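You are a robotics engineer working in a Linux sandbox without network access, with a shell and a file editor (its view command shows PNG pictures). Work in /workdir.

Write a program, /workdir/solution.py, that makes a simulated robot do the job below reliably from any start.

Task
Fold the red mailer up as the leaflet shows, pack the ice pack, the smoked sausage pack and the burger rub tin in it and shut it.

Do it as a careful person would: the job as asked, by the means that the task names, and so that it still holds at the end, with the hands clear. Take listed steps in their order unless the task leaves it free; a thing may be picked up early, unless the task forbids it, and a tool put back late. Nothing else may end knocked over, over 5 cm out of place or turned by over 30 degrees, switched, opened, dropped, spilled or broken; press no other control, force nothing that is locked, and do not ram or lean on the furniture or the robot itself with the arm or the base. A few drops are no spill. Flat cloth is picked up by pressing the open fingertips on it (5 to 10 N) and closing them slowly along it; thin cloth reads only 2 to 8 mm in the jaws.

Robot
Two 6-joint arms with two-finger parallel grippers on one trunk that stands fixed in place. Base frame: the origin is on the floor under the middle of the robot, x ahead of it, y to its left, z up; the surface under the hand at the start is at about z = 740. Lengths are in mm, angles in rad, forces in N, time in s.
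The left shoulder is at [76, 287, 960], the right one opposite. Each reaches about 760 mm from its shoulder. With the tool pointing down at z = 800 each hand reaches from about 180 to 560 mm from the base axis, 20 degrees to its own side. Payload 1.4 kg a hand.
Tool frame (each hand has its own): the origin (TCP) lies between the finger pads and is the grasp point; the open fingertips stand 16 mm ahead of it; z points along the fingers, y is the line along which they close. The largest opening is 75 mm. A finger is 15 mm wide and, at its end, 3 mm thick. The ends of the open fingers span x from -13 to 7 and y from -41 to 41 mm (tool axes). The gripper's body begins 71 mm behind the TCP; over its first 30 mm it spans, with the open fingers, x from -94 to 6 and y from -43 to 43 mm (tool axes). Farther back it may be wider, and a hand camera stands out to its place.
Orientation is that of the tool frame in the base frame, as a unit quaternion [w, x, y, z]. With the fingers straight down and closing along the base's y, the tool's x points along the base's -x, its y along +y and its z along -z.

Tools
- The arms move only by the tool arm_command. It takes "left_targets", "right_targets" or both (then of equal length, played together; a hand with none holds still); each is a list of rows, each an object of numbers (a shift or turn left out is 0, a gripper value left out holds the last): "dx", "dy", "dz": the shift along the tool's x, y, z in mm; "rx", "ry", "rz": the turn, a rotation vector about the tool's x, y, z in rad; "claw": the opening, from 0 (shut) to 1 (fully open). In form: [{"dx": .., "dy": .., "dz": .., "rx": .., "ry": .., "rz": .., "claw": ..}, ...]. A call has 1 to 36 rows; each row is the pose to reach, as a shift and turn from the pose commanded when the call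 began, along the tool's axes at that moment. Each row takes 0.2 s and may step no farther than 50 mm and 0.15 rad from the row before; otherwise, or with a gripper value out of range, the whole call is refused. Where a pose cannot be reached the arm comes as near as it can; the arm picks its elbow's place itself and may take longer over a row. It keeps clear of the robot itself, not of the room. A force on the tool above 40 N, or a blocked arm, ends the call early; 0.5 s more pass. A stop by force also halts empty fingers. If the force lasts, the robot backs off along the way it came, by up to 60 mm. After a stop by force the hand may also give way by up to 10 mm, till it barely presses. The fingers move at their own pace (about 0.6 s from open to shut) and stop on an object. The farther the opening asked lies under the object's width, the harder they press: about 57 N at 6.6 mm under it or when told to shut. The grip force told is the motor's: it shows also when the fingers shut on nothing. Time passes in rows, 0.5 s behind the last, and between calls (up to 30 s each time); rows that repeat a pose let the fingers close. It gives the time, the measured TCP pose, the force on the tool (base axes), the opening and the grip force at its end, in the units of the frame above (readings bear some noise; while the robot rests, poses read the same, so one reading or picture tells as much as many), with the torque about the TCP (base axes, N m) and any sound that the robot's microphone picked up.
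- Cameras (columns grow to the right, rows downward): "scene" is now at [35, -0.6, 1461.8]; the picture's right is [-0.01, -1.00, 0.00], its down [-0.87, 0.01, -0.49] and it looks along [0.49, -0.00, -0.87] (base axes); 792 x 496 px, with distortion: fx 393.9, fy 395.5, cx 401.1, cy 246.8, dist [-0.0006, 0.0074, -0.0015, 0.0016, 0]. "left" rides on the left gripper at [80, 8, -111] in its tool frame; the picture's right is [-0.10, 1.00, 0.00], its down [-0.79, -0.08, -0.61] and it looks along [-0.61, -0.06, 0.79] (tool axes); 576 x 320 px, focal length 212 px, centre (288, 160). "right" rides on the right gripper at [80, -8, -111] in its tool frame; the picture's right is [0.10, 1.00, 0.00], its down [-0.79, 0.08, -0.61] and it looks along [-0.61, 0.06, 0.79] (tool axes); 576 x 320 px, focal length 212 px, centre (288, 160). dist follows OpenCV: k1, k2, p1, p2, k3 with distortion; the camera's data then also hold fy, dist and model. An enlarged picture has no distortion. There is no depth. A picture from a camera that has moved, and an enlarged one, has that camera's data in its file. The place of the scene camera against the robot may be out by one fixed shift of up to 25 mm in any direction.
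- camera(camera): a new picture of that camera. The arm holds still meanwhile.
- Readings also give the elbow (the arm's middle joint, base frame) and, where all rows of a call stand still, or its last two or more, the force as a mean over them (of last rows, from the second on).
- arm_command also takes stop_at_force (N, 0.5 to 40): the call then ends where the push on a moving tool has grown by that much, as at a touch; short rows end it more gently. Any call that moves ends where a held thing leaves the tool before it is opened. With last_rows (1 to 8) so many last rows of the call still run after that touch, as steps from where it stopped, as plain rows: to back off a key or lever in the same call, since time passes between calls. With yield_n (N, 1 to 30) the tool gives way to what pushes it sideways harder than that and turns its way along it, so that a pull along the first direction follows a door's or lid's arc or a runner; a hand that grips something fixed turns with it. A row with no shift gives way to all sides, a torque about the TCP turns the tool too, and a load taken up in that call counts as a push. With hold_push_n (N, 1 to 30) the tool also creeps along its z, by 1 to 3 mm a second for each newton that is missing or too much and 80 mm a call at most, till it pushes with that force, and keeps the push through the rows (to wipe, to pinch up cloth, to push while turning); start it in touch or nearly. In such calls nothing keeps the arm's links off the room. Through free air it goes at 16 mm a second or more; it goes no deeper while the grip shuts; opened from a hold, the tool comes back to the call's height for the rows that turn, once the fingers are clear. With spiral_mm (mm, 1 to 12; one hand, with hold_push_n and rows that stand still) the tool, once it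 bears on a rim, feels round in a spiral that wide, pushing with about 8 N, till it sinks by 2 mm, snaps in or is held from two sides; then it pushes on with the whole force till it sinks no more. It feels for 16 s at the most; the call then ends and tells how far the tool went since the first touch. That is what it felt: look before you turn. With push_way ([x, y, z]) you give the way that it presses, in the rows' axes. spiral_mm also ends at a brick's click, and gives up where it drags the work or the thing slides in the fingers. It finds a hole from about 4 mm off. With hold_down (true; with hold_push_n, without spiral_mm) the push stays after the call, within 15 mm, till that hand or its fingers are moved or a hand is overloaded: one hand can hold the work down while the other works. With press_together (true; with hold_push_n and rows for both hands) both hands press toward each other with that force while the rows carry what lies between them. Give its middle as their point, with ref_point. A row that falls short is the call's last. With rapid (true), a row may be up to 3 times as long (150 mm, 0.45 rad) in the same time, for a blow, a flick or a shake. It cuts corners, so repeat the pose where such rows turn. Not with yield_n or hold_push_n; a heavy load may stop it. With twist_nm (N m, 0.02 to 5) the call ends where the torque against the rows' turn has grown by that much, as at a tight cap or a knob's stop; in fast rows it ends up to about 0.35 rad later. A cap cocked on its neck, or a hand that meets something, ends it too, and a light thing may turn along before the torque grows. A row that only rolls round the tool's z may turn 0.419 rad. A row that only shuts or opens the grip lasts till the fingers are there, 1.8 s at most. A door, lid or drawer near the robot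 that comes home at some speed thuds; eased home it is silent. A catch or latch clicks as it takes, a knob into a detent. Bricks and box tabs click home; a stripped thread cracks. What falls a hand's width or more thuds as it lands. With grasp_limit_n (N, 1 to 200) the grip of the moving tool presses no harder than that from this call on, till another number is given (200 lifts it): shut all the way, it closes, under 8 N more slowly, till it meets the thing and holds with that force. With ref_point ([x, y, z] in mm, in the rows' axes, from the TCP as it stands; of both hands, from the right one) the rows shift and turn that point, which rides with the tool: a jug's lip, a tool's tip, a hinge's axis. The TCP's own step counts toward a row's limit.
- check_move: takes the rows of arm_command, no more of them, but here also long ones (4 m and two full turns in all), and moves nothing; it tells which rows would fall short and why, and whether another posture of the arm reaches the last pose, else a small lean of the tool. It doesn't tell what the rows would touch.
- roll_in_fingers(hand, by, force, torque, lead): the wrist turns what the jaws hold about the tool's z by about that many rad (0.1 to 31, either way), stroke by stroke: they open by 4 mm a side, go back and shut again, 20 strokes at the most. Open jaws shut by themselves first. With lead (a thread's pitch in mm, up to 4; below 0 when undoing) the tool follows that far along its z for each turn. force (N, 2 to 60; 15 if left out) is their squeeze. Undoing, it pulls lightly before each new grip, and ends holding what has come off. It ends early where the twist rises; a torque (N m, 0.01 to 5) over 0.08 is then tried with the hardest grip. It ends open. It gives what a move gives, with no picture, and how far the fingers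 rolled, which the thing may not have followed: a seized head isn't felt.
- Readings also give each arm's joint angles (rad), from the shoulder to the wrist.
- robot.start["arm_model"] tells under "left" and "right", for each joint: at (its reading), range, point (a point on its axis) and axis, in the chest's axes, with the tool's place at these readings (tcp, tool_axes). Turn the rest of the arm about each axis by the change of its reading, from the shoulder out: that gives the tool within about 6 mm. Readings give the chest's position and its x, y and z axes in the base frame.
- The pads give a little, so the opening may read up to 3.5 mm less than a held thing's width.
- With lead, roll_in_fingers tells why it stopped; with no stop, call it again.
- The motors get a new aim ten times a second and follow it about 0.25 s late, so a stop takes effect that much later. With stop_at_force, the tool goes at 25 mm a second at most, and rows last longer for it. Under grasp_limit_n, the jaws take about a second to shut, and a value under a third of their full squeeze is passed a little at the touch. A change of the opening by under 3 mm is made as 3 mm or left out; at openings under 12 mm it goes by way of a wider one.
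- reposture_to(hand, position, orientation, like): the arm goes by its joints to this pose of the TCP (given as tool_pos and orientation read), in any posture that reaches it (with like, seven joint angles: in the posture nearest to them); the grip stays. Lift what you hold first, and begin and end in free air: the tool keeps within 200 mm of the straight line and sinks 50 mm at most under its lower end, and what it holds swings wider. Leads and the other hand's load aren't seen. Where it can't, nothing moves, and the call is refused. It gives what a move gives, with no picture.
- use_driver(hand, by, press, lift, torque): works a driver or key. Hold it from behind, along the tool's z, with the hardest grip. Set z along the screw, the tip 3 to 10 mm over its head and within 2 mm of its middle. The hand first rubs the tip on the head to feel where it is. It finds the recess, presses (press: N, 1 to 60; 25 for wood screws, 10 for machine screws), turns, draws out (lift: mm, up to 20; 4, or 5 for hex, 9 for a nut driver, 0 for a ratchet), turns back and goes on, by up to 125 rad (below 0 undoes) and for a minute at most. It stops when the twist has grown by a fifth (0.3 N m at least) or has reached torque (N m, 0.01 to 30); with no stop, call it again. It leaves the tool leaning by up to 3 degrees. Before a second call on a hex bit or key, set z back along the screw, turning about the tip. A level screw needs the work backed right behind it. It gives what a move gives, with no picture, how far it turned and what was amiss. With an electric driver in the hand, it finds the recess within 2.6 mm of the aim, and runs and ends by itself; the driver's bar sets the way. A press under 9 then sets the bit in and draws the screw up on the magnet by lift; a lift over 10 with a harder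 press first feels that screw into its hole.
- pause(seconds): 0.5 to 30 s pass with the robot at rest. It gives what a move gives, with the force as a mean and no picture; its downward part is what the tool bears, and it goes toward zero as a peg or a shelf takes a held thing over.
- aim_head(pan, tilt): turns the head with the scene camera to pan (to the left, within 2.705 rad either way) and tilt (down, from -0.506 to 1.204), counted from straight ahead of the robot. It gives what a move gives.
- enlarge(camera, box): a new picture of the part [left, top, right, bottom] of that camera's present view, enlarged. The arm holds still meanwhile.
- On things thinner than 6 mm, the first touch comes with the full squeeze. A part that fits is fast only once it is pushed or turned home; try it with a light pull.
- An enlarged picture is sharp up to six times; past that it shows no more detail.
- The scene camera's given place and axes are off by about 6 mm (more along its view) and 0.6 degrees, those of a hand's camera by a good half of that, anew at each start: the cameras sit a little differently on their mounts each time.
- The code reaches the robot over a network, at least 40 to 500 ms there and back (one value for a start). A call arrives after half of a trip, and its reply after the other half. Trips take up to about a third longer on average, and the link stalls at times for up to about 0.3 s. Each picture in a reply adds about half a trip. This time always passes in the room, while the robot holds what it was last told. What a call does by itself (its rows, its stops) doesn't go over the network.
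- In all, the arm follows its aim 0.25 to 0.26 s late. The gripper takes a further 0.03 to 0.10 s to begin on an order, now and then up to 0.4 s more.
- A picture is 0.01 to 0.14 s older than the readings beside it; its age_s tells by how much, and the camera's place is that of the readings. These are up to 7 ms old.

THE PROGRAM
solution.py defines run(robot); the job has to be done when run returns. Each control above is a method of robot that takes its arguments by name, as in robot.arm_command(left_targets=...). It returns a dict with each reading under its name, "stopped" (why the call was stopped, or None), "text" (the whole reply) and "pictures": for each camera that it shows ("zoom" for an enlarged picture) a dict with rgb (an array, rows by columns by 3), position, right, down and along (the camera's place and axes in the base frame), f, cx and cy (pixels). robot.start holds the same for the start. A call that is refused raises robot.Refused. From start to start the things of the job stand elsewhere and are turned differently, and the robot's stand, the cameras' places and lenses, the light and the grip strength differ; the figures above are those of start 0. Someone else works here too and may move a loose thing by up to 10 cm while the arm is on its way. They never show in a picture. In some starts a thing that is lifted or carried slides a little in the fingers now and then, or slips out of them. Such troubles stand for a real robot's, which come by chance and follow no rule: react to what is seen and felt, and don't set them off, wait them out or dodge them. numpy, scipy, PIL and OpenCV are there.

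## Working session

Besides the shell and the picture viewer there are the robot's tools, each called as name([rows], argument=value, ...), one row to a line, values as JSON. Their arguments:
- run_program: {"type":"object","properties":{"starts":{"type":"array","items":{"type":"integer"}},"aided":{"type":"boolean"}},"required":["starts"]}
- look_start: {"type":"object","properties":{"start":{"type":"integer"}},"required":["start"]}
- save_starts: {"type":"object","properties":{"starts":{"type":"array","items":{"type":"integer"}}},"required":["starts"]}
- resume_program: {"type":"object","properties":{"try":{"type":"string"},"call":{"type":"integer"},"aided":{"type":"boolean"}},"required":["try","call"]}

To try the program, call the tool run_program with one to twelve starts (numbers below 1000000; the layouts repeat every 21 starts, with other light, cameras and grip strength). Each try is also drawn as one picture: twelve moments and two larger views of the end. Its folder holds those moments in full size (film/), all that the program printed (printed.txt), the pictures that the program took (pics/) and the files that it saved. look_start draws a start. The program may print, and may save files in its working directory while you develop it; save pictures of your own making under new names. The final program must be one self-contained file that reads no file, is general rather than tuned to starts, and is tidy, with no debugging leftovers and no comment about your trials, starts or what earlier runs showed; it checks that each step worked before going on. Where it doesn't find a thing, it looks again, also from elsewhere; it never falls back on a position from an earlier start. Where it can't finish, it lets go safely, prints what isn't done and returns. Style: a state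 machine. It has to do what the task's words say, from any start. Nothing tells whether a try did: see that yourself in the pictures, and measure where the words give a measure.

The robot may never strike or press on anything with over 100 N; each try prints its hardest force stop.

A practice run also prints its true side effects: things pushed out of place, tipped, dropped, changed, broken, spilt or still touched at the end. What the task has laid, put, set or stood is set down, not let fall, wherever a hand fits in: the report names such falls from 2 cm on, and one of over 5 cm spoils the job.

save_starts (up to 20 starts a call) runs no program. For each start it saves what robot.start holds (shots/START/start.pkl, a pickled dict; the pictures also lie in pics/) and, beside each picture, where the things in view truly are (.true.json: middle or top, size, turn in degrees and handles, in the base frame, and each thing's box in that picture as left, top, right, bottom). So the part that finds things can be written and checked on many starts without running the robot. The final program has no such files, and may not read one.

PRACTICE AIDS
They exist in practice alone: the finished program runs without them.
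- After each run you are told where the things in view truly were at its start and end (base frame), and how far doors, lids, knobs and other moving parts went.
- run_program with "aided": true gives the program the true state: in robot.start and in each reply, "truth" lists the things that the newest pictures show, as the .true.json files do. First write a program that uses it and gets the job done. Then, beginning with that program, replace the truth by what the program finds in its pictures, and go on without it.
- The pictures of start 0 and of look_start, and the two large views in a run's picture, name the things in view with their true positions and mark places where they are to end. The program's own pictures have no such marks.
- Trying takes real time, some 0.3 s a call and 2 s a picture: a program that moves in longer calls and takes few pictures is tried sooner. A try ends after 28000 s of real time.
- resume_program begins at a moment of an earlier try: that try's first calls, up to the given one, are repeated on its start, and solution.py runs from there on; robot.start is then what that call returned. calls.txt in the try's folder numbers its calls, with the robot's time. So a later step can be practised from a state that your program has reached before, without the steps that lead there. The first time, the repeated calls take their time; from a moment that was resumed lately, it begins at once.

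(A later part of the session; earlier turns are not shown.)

```bash
cd /workdir; ls; ls src dev tools; wc -l src/*.py dev/*.py
```

```text
__pycache__
dev
pics
runs
shots
solution.py
src
start0
tools
dev:
Q.pkl
base.py
bot0.py
chk.py
coll.py
d1.py
data1.py
design.py
design2.py
dry.py
dry2.py
e1.py
e10.py
e11.py
e12.py
e13.py
e2.py
e3.py
e4.py
e5.py
e6.py
e7.py
e8.py
e9.py
feas.py
flat.py
g_job_run56.bak
h2.py
harness.py
items.py
leaf.py
mk12.py
n.py
off.py
off2.py
q0.py
q12.py
q5.py
reach.py
s1.py
s2.py
s3.py
s4.py
s5.py
s6.py
s7.py
s8.py
scan.py
src_ctx8
stages.py
t0.py
t12.py
t5.py
vfit.py
x.py

src:
__pycache__
a_math.py
b_arm.py
c0_mailer.py
c_view.py
c_wfit.py
c_xitems.py
d_body.py
e_hand.py
f_sight.py
g_job.py
h_run.py

tools:
last.sh
mk.sh
mk2.sh
mont.py
    93 src/a_math.py
   128 src/b_arm.py
    56 src/c0_mailer.py
   165 src/c_view.py
   157 src/c_wfit.py
    64 src/c_xitems.py
   157 src/d_body.py
   178 src/e_hand.py
   150 src/f_sight.py
   659 src/g_job.py
    54 src/h_run.py
    38 dev/base.py
    22 dev/bot0.py
    51 dev/chk.py
    15 dev/coll.py
     4 dev/d1.py
    33 dev/data1.py
    18 dev/design.py
    42 dev/design2.py
    51 dev/dry.py
    58 dev/dry2.py
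    45 dev/e1.py
    12 dev/e10.py
    11 dev/e11.py
    21 dev/e12.py
    26 dev/e13.py
    21 dev/e2.py
    29 dev/e3.py
     4 dev/e4.py
    35 dev/e5.py
    21 dev/e6.py
    17 dev/e7.py
    21 dev/e8.py
    29 dev/e9.py
    18 dev/feas.py
    42 dev/flat.py
    91 dev/h2.py
    27 dev/harness.py
     8 dev/items.py
    13 dev/leaf.py
    21 dev/mk12.py
     1 dev/n.py
     6 dev/off.py
     9 dev/off2.py
    16 dev/q0.py
    16 dev/q12.py
    16 dev/q5.py
     8 dev/reach.py
    55 dev/s1.py
    68 dev/s2.py
    88 dev/s3.py
   132 dev/s4.py
    28 dev/s5.py
    43 dev/s6.py
    15 dev/s7.py
    22 dev/s8.py
    10 dev/scan.py
     1 dev/stages.py
     1 dev/t0.py
     1 dev/t12.py
     1 dev/t5.py
    20 dev/vfit.py
    48 dev/x.py
  3310 total
```

```bash
cd /workdir; cat src/a_math.py src/b_arm.py src/c0_mailer.py src/c_view.py
```

```text
from collections import Counter
from copy import copy
from itertools import product

import cv2
import numpy as np
from scipy.ndimage import gaussian_filter, map_coordinates
from scipy.spatial.transform import Rotation

TABLE = 740.0                 # height of the work top
HANDS = ("left", "right")
SIDE = {"left": 1, "right": -1}
DOWN = np.diag([-1.0, 1.0, -1.0])


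# ---------------------------------------------------------------- rotations

def vec(*a):
    return np.array(a, float)


def unit(v):
    v = np.asarray(v, float)
    return v / np.linalg.norm(v)


def unit_rows(rows):
    return rows / (np.linalg.norm(rows, axis=-1, keepdims=True) + 1e-9)


def expm(w):
    return cv2.Rodrigues(np.asarray(w, float))[0]


def logm(R):
    return Rotation.from_matrix(R).as_rotvec()


def rx(deg):
    return expm([np.radians(deg), 0, 0])


def ry(deg):
    return expm([0, np.radians(deg), 0])


def rz(deg):
    return expm([0, 0, np.radians(deg)])


def sind(deg):
    return np.sin(np.radians(deg))


def cosd(deg):
    return np.cos(np.radians(deg))


def wrap(deg, period=360.0):
    return (deg + period / 2) % period - period / 2


def quat_matrix(q):
    return Rotation.from_quat([q[1], q[2], q[3], q[0]]).as_matrix()


class Pose:
    """A rigid frame: place p and axes R."""

    def __init__(self, p, R):
        self.p, self.R = np.asarray(p, float), np.asarray(R, float)

    def __mul__(self, other):
        return Pose(self.p + self.R @ other.p, self.R @ other.R)

    def __call__(self, points):
        return np.asarray(points, float) @ self.R.T + self.p

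    def inv(self):
        return Pose(-self.R.T @ self.p, self.R.T)

    def shifted(self, *d):
        return Pose(self.p + np.ravel(d), self.R)

    def moved(self, x):
        """Shifted by x[:3] and turned by x[3:] about its own origin, in the outer axes."""
        return Pose(self.p + x[:3], expm(x[3:]) @ self.R)

    def minus(self, other):
        return np.r_[self.p - other.p, logm(self.R @ other.R.T)]

    def yaw(self):
        return np.degrees(np.arctan2(self.R[1, 0], self.R[0, 0]))


# ---------------------------------------------------------------- arm model

JOINTS = [0, 1, 3, 4, 5, 6]
MID_POSTURE = vec(0.5, 0.9, 1.3, 0.7, 1.57, 0.0)


class OutOfReach(Exception):
    pass


class Arm:
    """Kinematics of one arm, and a model of how far it lies from its readings."""

    # spread of the error terms: joint offsets, joint gains, sag, camera mount, base shift
    SPREAD = np.r_[np.radians([2, 4, 4, 4, 3, 3]), np.radians([2, 1.5, 1.5, 1, 1, 1]),
                   np.radians([0.3, 0.4, 0.6, 0.6]), [3, 3, 3], np.radians([0.4] * 3), [18, 18, 3]]
    PLAY = np.radians([0.15, 0.12, 0.15, 0.25, 0.3, 0.3])
    STIFFNESS = vec(80, 80, 80, 10, 10, 10) * 1000      # N mm for each rad
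    STRETCHED = np.radians(28)                          # the elbow's angle near full stretch

    def __init__(self, name, start):
        model, chest = start["arm_model"][name], np.array(start["chest position"])
        self.name = name
        self.q0 = np.array(model["at"])[JOINTS]
        self.limits = np.array(model["range"])[JOINTS] + np.radians([1.5, -1.5])
        self.points = np.array(model["point"])[JOINTS] + chest
        self.axes = np.array([unit(a) for a in np.array(model["axis"])[JOINTS]])
        self.tool0 = Pose(np.array(model["tcp"]) + chest,
                          Rotation.from_matrix(np.array(model["tool_axes"]).T).as_matrix())
        self.base = self.points[0]
        self.terms = np.zeros(len(self.SPREAD))
        self.sightings = []
        self.tip_sightings = []

    def chain(self, q):
        R, t, axes, points = np.eye(3), np.zeros(3), [], []
        for axis, point, turn in zip(self.axes, self.points, q - self.q0):
            axes.append(R @ axis)
            points.append(R @ point + t)
            r = expm(axis * turn)
            t, R = t + R @ (point - r @ point), R @ r
        return Pose(t, R) * self.tool0, np.array(axes), np.array(points)

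    def fk(self, q):
        return self.chain(q)[0]

    def jacobian(self, q, at=None):
        tool, axes, points = self.chain(q)
        at = tool.p if at is None else at
        return tool, np.vstack([np.cross(axes, at - points).T, axes.T])

    def ik(self, goal, q, limits):
        """Joint angles for a pose, and by how much they miss it. At a joint's limit the tool's turn gives way."""
        weight, q = vec(1, 1, 1, 40, 40, 40), np.clip(q, *limits.T)
        for _ in range(60):
            tool, J = self.jacobian(q)
            miss = np.r_[goal.p - tool.p, cv2.Rodrigues(goal.R @ tool.R.T)[0].ravel()]
            J = J * weight[:, None]
            for _ in range(2):
                step = np.linalg.solve(J.T @ J + 4 * np.eye(6), J.T @ (miss * weight))
                stuck = (q <= limits[:, 0]) & (step < 0) | (q >= limits[:, 1]) & (step > 0)
                if not stuck.any():
                    break
                J = J * ~stuck
            if np.abs(step).max() < 1e-4:
                break
            q = np.clip(q + step * min(1.0, 0.3 / np.abs(step).max()), *limits.T)
        return q, miss

    def features(self, q):
        """The joints' errors are features(q) @ terms[:16]."""
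        tool, axes, points = self.chain(q)
        masses = [(1.0, (points[1] + points[2]) / 2, 2), (1.0, (points[2] + points[3]) / 2, 3),
                  (0.4, points[4], 4), (0.4, points[5], 5), (0.6, tool([-35, 0, -85]), 6)]
        load = [sum(0.0098 * m * (axes[j][1] * (c - points[j])[0] - axes[j][0] * (c - points[j])[1])
                    for m, c, last in masses if j < last) for j in range(6)]
        return np.hstack([np.eye(6), np.diag(q - MID_POSTURE), np.diag(load)[:, 1:5]])

    def true_pose(self, q, read):
        """Where the tool really is, given the joint angles and the pose that it reads."""
        real = self.fk(q + self.features(q) @ self.terms[:16])
        return (real * self.fk(q).inv() * read).shifted(self.terms[22:25])

    def aim(self, goal, q, wrench):
        """The pose to command, with its joint angles, so that the tool gets to goal and pushes with wrench."""
        real = q + self.features(q) @ self.terms[:16]
        for _ in range(2):
            lead = wrench @ self.jacobian(real)[1] / self.STIFFNESS - self.features(q) @ self.terms[:16]
            limits = self.limits - lead[:, None]
            limits[2, 0] = max(limits[2, 0], self.STRETCHED)
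            real, miss = self.ik(goal.shifted(-self.terms[22:25]), real, limits)
            q = real + lead
        if np.linalg.norm(miss[:3]) > 2.5 or np.linalg.norm(miss[3:]) > np.radians(14):
            raise OutOfReach("the %s arm does not reach so far" % self.name)
        self.given = np.degrees(np.linalg.norm(miss[3:]))
        return self.fk(q), q

    def true_mount(self, mount):
        return mount.moved(self.terms[16:22])

    def calibrate(self):
        """Fit the error terms to the camera poses and the fingertips that were seen."""
        for round_ in range(5):
            A, b = np.diag(self.SPREAD ** -2.0), -self.terms / self.SPREAD ** 2
            for q, read, mount, seen, spread in self.sightings:
                tool, F = self.true_pose(q, read), self.features(q)
                camera = tool * self.true_mount(mount)
                J = self.jacobian(q + F @ self.terms[:16], camera.p - self.terms[22:25])[1]
                H = np.hstack([J @ F, np.kron(np.eye(2), tool.R), np.eye(6)[:, :3]])
                W = np.linalg.inv(spread + (J * self.PLAY ** 2) @ J.T)
                miss = seen.minus(camera)
                if round_ > 1:
                    W = W / (1 + miss @ W @ miss / 15)
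                A, b = A + H.T @ W @ H, b + H.T @ W @ miss
            for lens, mount, tips, pixels in self.tip_sightings:
                def project(x):
                    return lens.at(mount.moved(x)).project(tips).ravel()
                H = np.zeros((pixels.size, len(b)))
                H[:, 16:22] = slopes(project, self.terms[16:22], [0.1] * 3 + [1e-3] * 3)
                A, b = A + H.T @ H / 0.5, b + H.T @ (pixels.ravel() - project(self.terms[16:22])) / 0.5
            self.terms = self.terms + np.linalg.solve(A, b)


def slopes(f, x, steps):
    base = f(x)
    return np.stack([(f(x + h * e) - base) / h for h, e in zip(steps, np.eye(len(x)))], 1)


# ---------------------------------------------------------------- the mailer
# Mailer frame: origin in the middle of the floor, on the table; U to the lid, V to the left.

U, V, UP = np.eye(3)
CARD = 2.8


class Panel:
    """A flat piece of the blank that hangs on its parent by a crease."""

    def __init__(self, parent, hinge, out, outline):
        self.parent, self.hinge, self.out = parent, vec(*hinge, CARD / 2), out
        self.axis = np.cross(out, UP)
        self.outline = np.array([(u, v, CARD / 2) for u, v in outline], float)

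    def turned(self, angle):
        R = expm(self.axis * np.radians(angle))
        return Pose(self.hinge - R @ self.hinge, R)


def make_panels():
    def both_sides(half):
        return half + [(u, -v) for u, v in half[::-1] if v]

    panels = {
        "floor": Panel(None, (0, 0), U, both_sides([(-66.5, 108.2), (66.5, 108.2)])),
        "front": Panel("floor", (-66.5, 0), -U, both_sides([(-123.5, 0), (-127, 8), (-134.1, 11), (-134.1, 105), (-66.5, 105)])),
        "back": Panel("floor", (66.5, 0), U, both_sides([(66.5, 105), (134.9, 105)])),
        "lid": Panel("back", (134.9, 0), U, both_sides([(134.9, 97.5), (264.2, 97.5)])),
        "tuck": Panel("lid", (264.2, 0), U, both_sides([(264.2, 92.1), (303.7, 92.1), (312.1, 90.4), (319.3, 85.6),
                                                        (324, 78.4), (325.7, 70)]))}
    ear = [(70, 105), (70, 163), (74.5, 167.2), (116.7, 167.2), (130, 142), (132.7, 105)]
    wing = [(137.8, 97.5), (139.5, 107.5), (146, 120), (159.5, 134.3), (174, 145.5), (192, 155.8), (236.8, 155.8),
            (256.6, 97.5)]
    for hand, s in SIDE.items():
        for name, parent, outline in (
                ("front ear", "front", [(-u, v) for u, v in ear]),
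                ("back ear", "back", ear),
                ("outer", "floor", [(-67.9, 108.2), (-67.9, 176.2), (67.9, 176.2), (67.9, 108.2)]),
                ("top", hand + " outer", [(-66, 176.2), (-66, 183.1), (66, 183.1), (66, 176.2)]),
                ("inner", hand + " top", [(-63.5, 183.1), (-60.4, 248.8), (60.4, 248.8), (63.5, 183.1)]),
                ("wing", "lid", wing)):
            panels[hand + " " + name] = Panel(parent, (0, s * outline[0][1]), s * V, [(u, s * v) for u, v in outline])
    return panels


PANELS = make_panels()


def panel_pose(name, angles):
    """Takes points of the flat blank to where that panel holds them, with the creases at these angles."""
    panel = PANELS[name]
    own = panel.turned(angles.get(name, 0.0))
    return own if panel.parent is None else panel_pose(panel.parent, angles) * own


# ---------------------------------------------------------------- pictures

class View:
    """An undistorted picture with the pose of its camera."""

    def __init__(self, rgb, f, centre, pose):
        self.rgb, self.f, self.centre, self.pose = rgb, np.asarray(f, float), np.asarray(centre, float), pose

    @classmethod
    def of(cls, picture):
        rgb, f = picture["rgb"], (picture["f"], picture.get("fy", picture["f"]))
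        centre = (picture["cx"], picture["cy"])
        if picture.get("dist") is not None:
            K = np.array([[f[0], 0, centre[0] - 0.5], [0, f[1], centre[1] - 0.5], [0, 0, 1]])
            rgb = cv2.undistort(rgb, K, np.asarray(picture["dist"], float))
        axes = np.array([picture["right"], picture["down"], picture["along"]]).T
        return cls(rgb, f, centre, Pose(picture["position"], Rotation.from_matrix(axes).as_matrix()))

    def at(self, pose):
        return View(self.rgb, self.f, self.centre, pose)

    def depth(self, points):
        return (points - self.pose.p) @ self.pose.R[:, 2]

    def project(self, points):
        local = (points - self.pose.p) @ self.pose.R
        return local[..., :2] / np.maximum(local[..., 2:], 1.0) * self.f + self.centre - 0.5

    def on_plane(self, pixels, z):
        flat = (np.asarray(pixels, float) + 0.5 - self.centre) / self.f
        rays = np.concatenate([flat, np.ones_like(flat[..., :1])], -1) @ self.pose.R.T
        return self.pose.p + rays * (z - self.pose.p[2]) / rays[..., 2:]

    def top_view(self, xs, ys, z):
        """The picture as it lies on a level plane: rows along x, columns along y."""
        X, Y = np.meshgrid(xs, ys, indexing="ij")
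        points = np.stack([X, Y, np.full(X.shape, z)], -1)
        pixels = self.project(points).astype("f4")
        pixels[self.depth(points) < 10] = -10
        return cv2.remap(self.rgb, pixels[..., 0], pixels[..., 1], cv2.INTER_LINEAR)


def redness(rgb):
    rgb = rgb.astype("f4")
    return (rgb[..., 0] - rgb[..., 1]) / (rgb[..., 0] + rgb[..., 1] + 20)


def sample(image, pixels):
    return map_coordinates(image, [pixels[..., 1], pixels[..., 0]], order=1, cval=np.nan)


# ---------------------------------------------------------------- the flat blank
# Mailer frame: origin in the middle of the floor, on the table; x to the lid, y to the left.

HALF_OUTLINE = [
    (325.7, 0), (325.7, 70), (324, 78.4), (319.3, 85.6), (312.1, 90.4), (303.7, 92.1), (264.5, 92.1),
    (264.5, 97.5), (256.6, 97.5), (236.8, 155.8), (192, 155.8), (174, 145.5), (159.5, 134.3), (146, 120),
    (139.5, 107.5), (137.8, 97.5), (134.9, 97.5), (134.9, 105), (132.7, 105), (130, 142), (116.7, 167.2),
    (74.5, 167.2), (70, 163), (70, 107), (67.9, 107), (67.9, 176.9), (63.5, 176.9), (60.4, 248.8),
    (-60.4, 248.8), (-63.5, 176.9), (-67.9, 176.9), (-67.9, 107), (-70, 107), (-70, 163), (-74.5, 167.2),
    (-116.7, 167.2), (-130, 142), (-132.7, 105), (-134.1, 105), (-134.1, 11), (-127, 8), (-123.5, 0)]
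OUTLINE = np.array(HALF_OUTLINE + [(x, -y) for x, y in HALF_OUTLINE[-2:0:-1]], float)


def outline_samples():
    """Points along the blank's free edges, and the way out of the card at each."""
    points, normals = [], []
    for a, b in zip(OUTLINE, np.roll(OUTLINE, -1, 0)):
        length = np.linalg.norm(b - a)
        if length < 7:
            continue
        along = (b - a) / length
        for t in np.linspace(2.5, length - 2.5, int(length / 5)):
            x, y = a + along * t
            in_slit = (64 < abs(x) < 72 and 100 < abs(y) < 168) or (130 < x < 141 and abs(y) < 115)
            on_tab = abs(y) > 248 and 20 < abs(x) < 51
            if not (in_slit or on_tab):
                points.append((x, y, CARD))
                normals.append((along[1], -along[0], 0))
    return np.array(points), np.array(normals)


EDGE_POINTS, EDGE_NORMALS = outline_samples()


def fit_blank(view, blank, reaches=(24, 16, 10, 5, 3, 3)):
    """Move the camera until the flat blank's outline lies on the picture's.

    Gives the camera's pose, its covariance and the number of edge points that agree."""
    points, normals = blank(EDGE_POINTS), EDGE_NORMALS @ blank.R.T
    smooth = gaussian_filter(view.rgb.astype("f4"), (0.6, 0.6, 0))
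    red, light = smooth[..., 0] - smooth[..., 1], smooth.max(2)
    level = max(np.percentile(red, 97), 20.0)
    pose, rows = view.pose, np.arange(len(points))
    for reach in reaches:
        now = view.at(pose)
        pixels = now.project(points)
        along = now.project(points + 0.5 * np.cross([0, 0, 1], normals)) - pixels
        across = along[:, ::-1] * [1, -1] / (np.linalg.norm(along, axis=1)[:, None] + 1e-9)
        across *= np.sign(((now.project(points + 0.5 * normals) - pixels) * across).sum(1))[:, None]
        steps = np.arange(-reach - 3, reach + 3.01, 0.5)
        line = pixels[:, None] + across[:, None] * steps[None, :, None]
        r, bright = sample(red, line), sample(light, line)
        drop = np.nan_to_num(r[:, :-2] - r[:, 2:])
        k = 5 + drop[:, 5:-6].argmax(1)
        good = ((now.depth(points) > 20) & (drop[rows, k] > 0.1 * level) & (r[rows, k - 4] > 0.4 * level)
                & (r[rows, k + 7] < 0.2 * level) & (bright[rows, k + 7] > 0.42 * bright[rows, k - 4]))
        if good.sum() < 20:
            return view.pose, None, 0
        a, b, c = drop[rows, k - 1], drop[rows, k], drop[rows, k + 1]
        peak = np.clip(0.25 * (a - c) / np.minimum(a - 2 * b + c, -1e-6), -0.5, 0.5)
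        found = (pixels + across * (steps[k + 1] + peak)[:, None])[good]
        for _ in range(3):
            def misses(x):
                return ((view.at(pose.moved(x)).project(points[good]) - found) * across[good]).sum(1)
            miss, J = misses(np.zeros(6)), slopes(misses, np.zeros(6), [0.1] * 3 + [1e-3] * 3)
            weight = 1 / (1 + (miss / max(0.5, reach / 4)) ** 2)
            A = J.T @ (J * weight[:, None]) + np.diag([1e-2] * 3 + [1e2] * 3)
            pose = pose.moved(-np.linalg.solve(A, J.T @ (weight * miss)))
    return pose, np.linalg.inv(A), int((np.abs(miss) < 0.7).sum())


def search_blank(view):
    """The flat blank's rough pose, found anywhere on the table, and how well it matches (0 to 1)."""
    cell = 5.0
    xs, ys = np.arange(-150, 1000, cell), np.arange(-750, 750, cell)
    top = view.top_view(xs, ys, TABLE + CARD)
    red = redness(top)
    known = top.max(2) > 0.3 * np.median(top.max(2)[red > 0.25]) if (red > 0.25).any() else red > 1
    score = np.where(red > 0.25, 1.0, np.where(known & (red < 0), -1.0, 0.0)).astype("f4")
    best = (-np.inf, None)
    for yaw in range(-180, 180, 3):
        corners = (OUTLINE @ rz(yaw)[:2, :2].T / cell + 72)[:, ::-1]
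        mask = cv2.fillPoly(np.zeros((145, 145), "u1"), [np.round(corners * 8).astype("i4")], 1, shift=3)
        rim = cv2.dilate(mask, np.ones((7, 7), "u1")) - mask
        match = cv2.matchTemplate(score, mask.astype("f4") - rim, cv2.TM_CCORR) / (mask.sum() + rim.sum())
        i, j = np.unravel_index(match.argmax(), match.shape)
        if match[i, j] > best[0]:
            best = (match[i, j], Pose([xs[i + 72], ys[j + 72], TABLE], rz(yaw)))
    return best[1], best[0]


FINGERTIPS = np.array([[6, -39.7, 16], [6, 39.7, 16]])


def find_fingertips(views, mount):
    """Pixels of the two open fingertips, from pictures of one hand's camera with the blank behind them."""
    light = np.mean([v.rgb.max(2) for v in views], 0)
    pixels = []
    for u, v in np.round(views[0].at(mount).project(FINGERTIPS)).astype(int):
        patch = light[v - 16:v + 22, u - 18:u + 19]
        dark, back = np.percentile(patch, 4), np.median(patch[:6])
        finger = np.clip((back - patch) / max(back - dark, 1.0), 0, 1)
        finger[finger < 0.35] = 0
        width = finger.sum(1)
        narrow = np.flatnonzero(width < 1.5)
        if back - dark < 25 or not len(narrow) or narrow[-1] > len(width) - 8:
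            return None
        row = narrow[-1] + 1
        top = row - (width[row] - 1.5) / (width[row] - width[row - 1])
        column = (finger[row:row + 3] * np.arange(37)).sum() / finger[row:row + 3].sum()
        pixels.append((u - 18 + column, v - 16 + top))
    return np.array(pixels)
```

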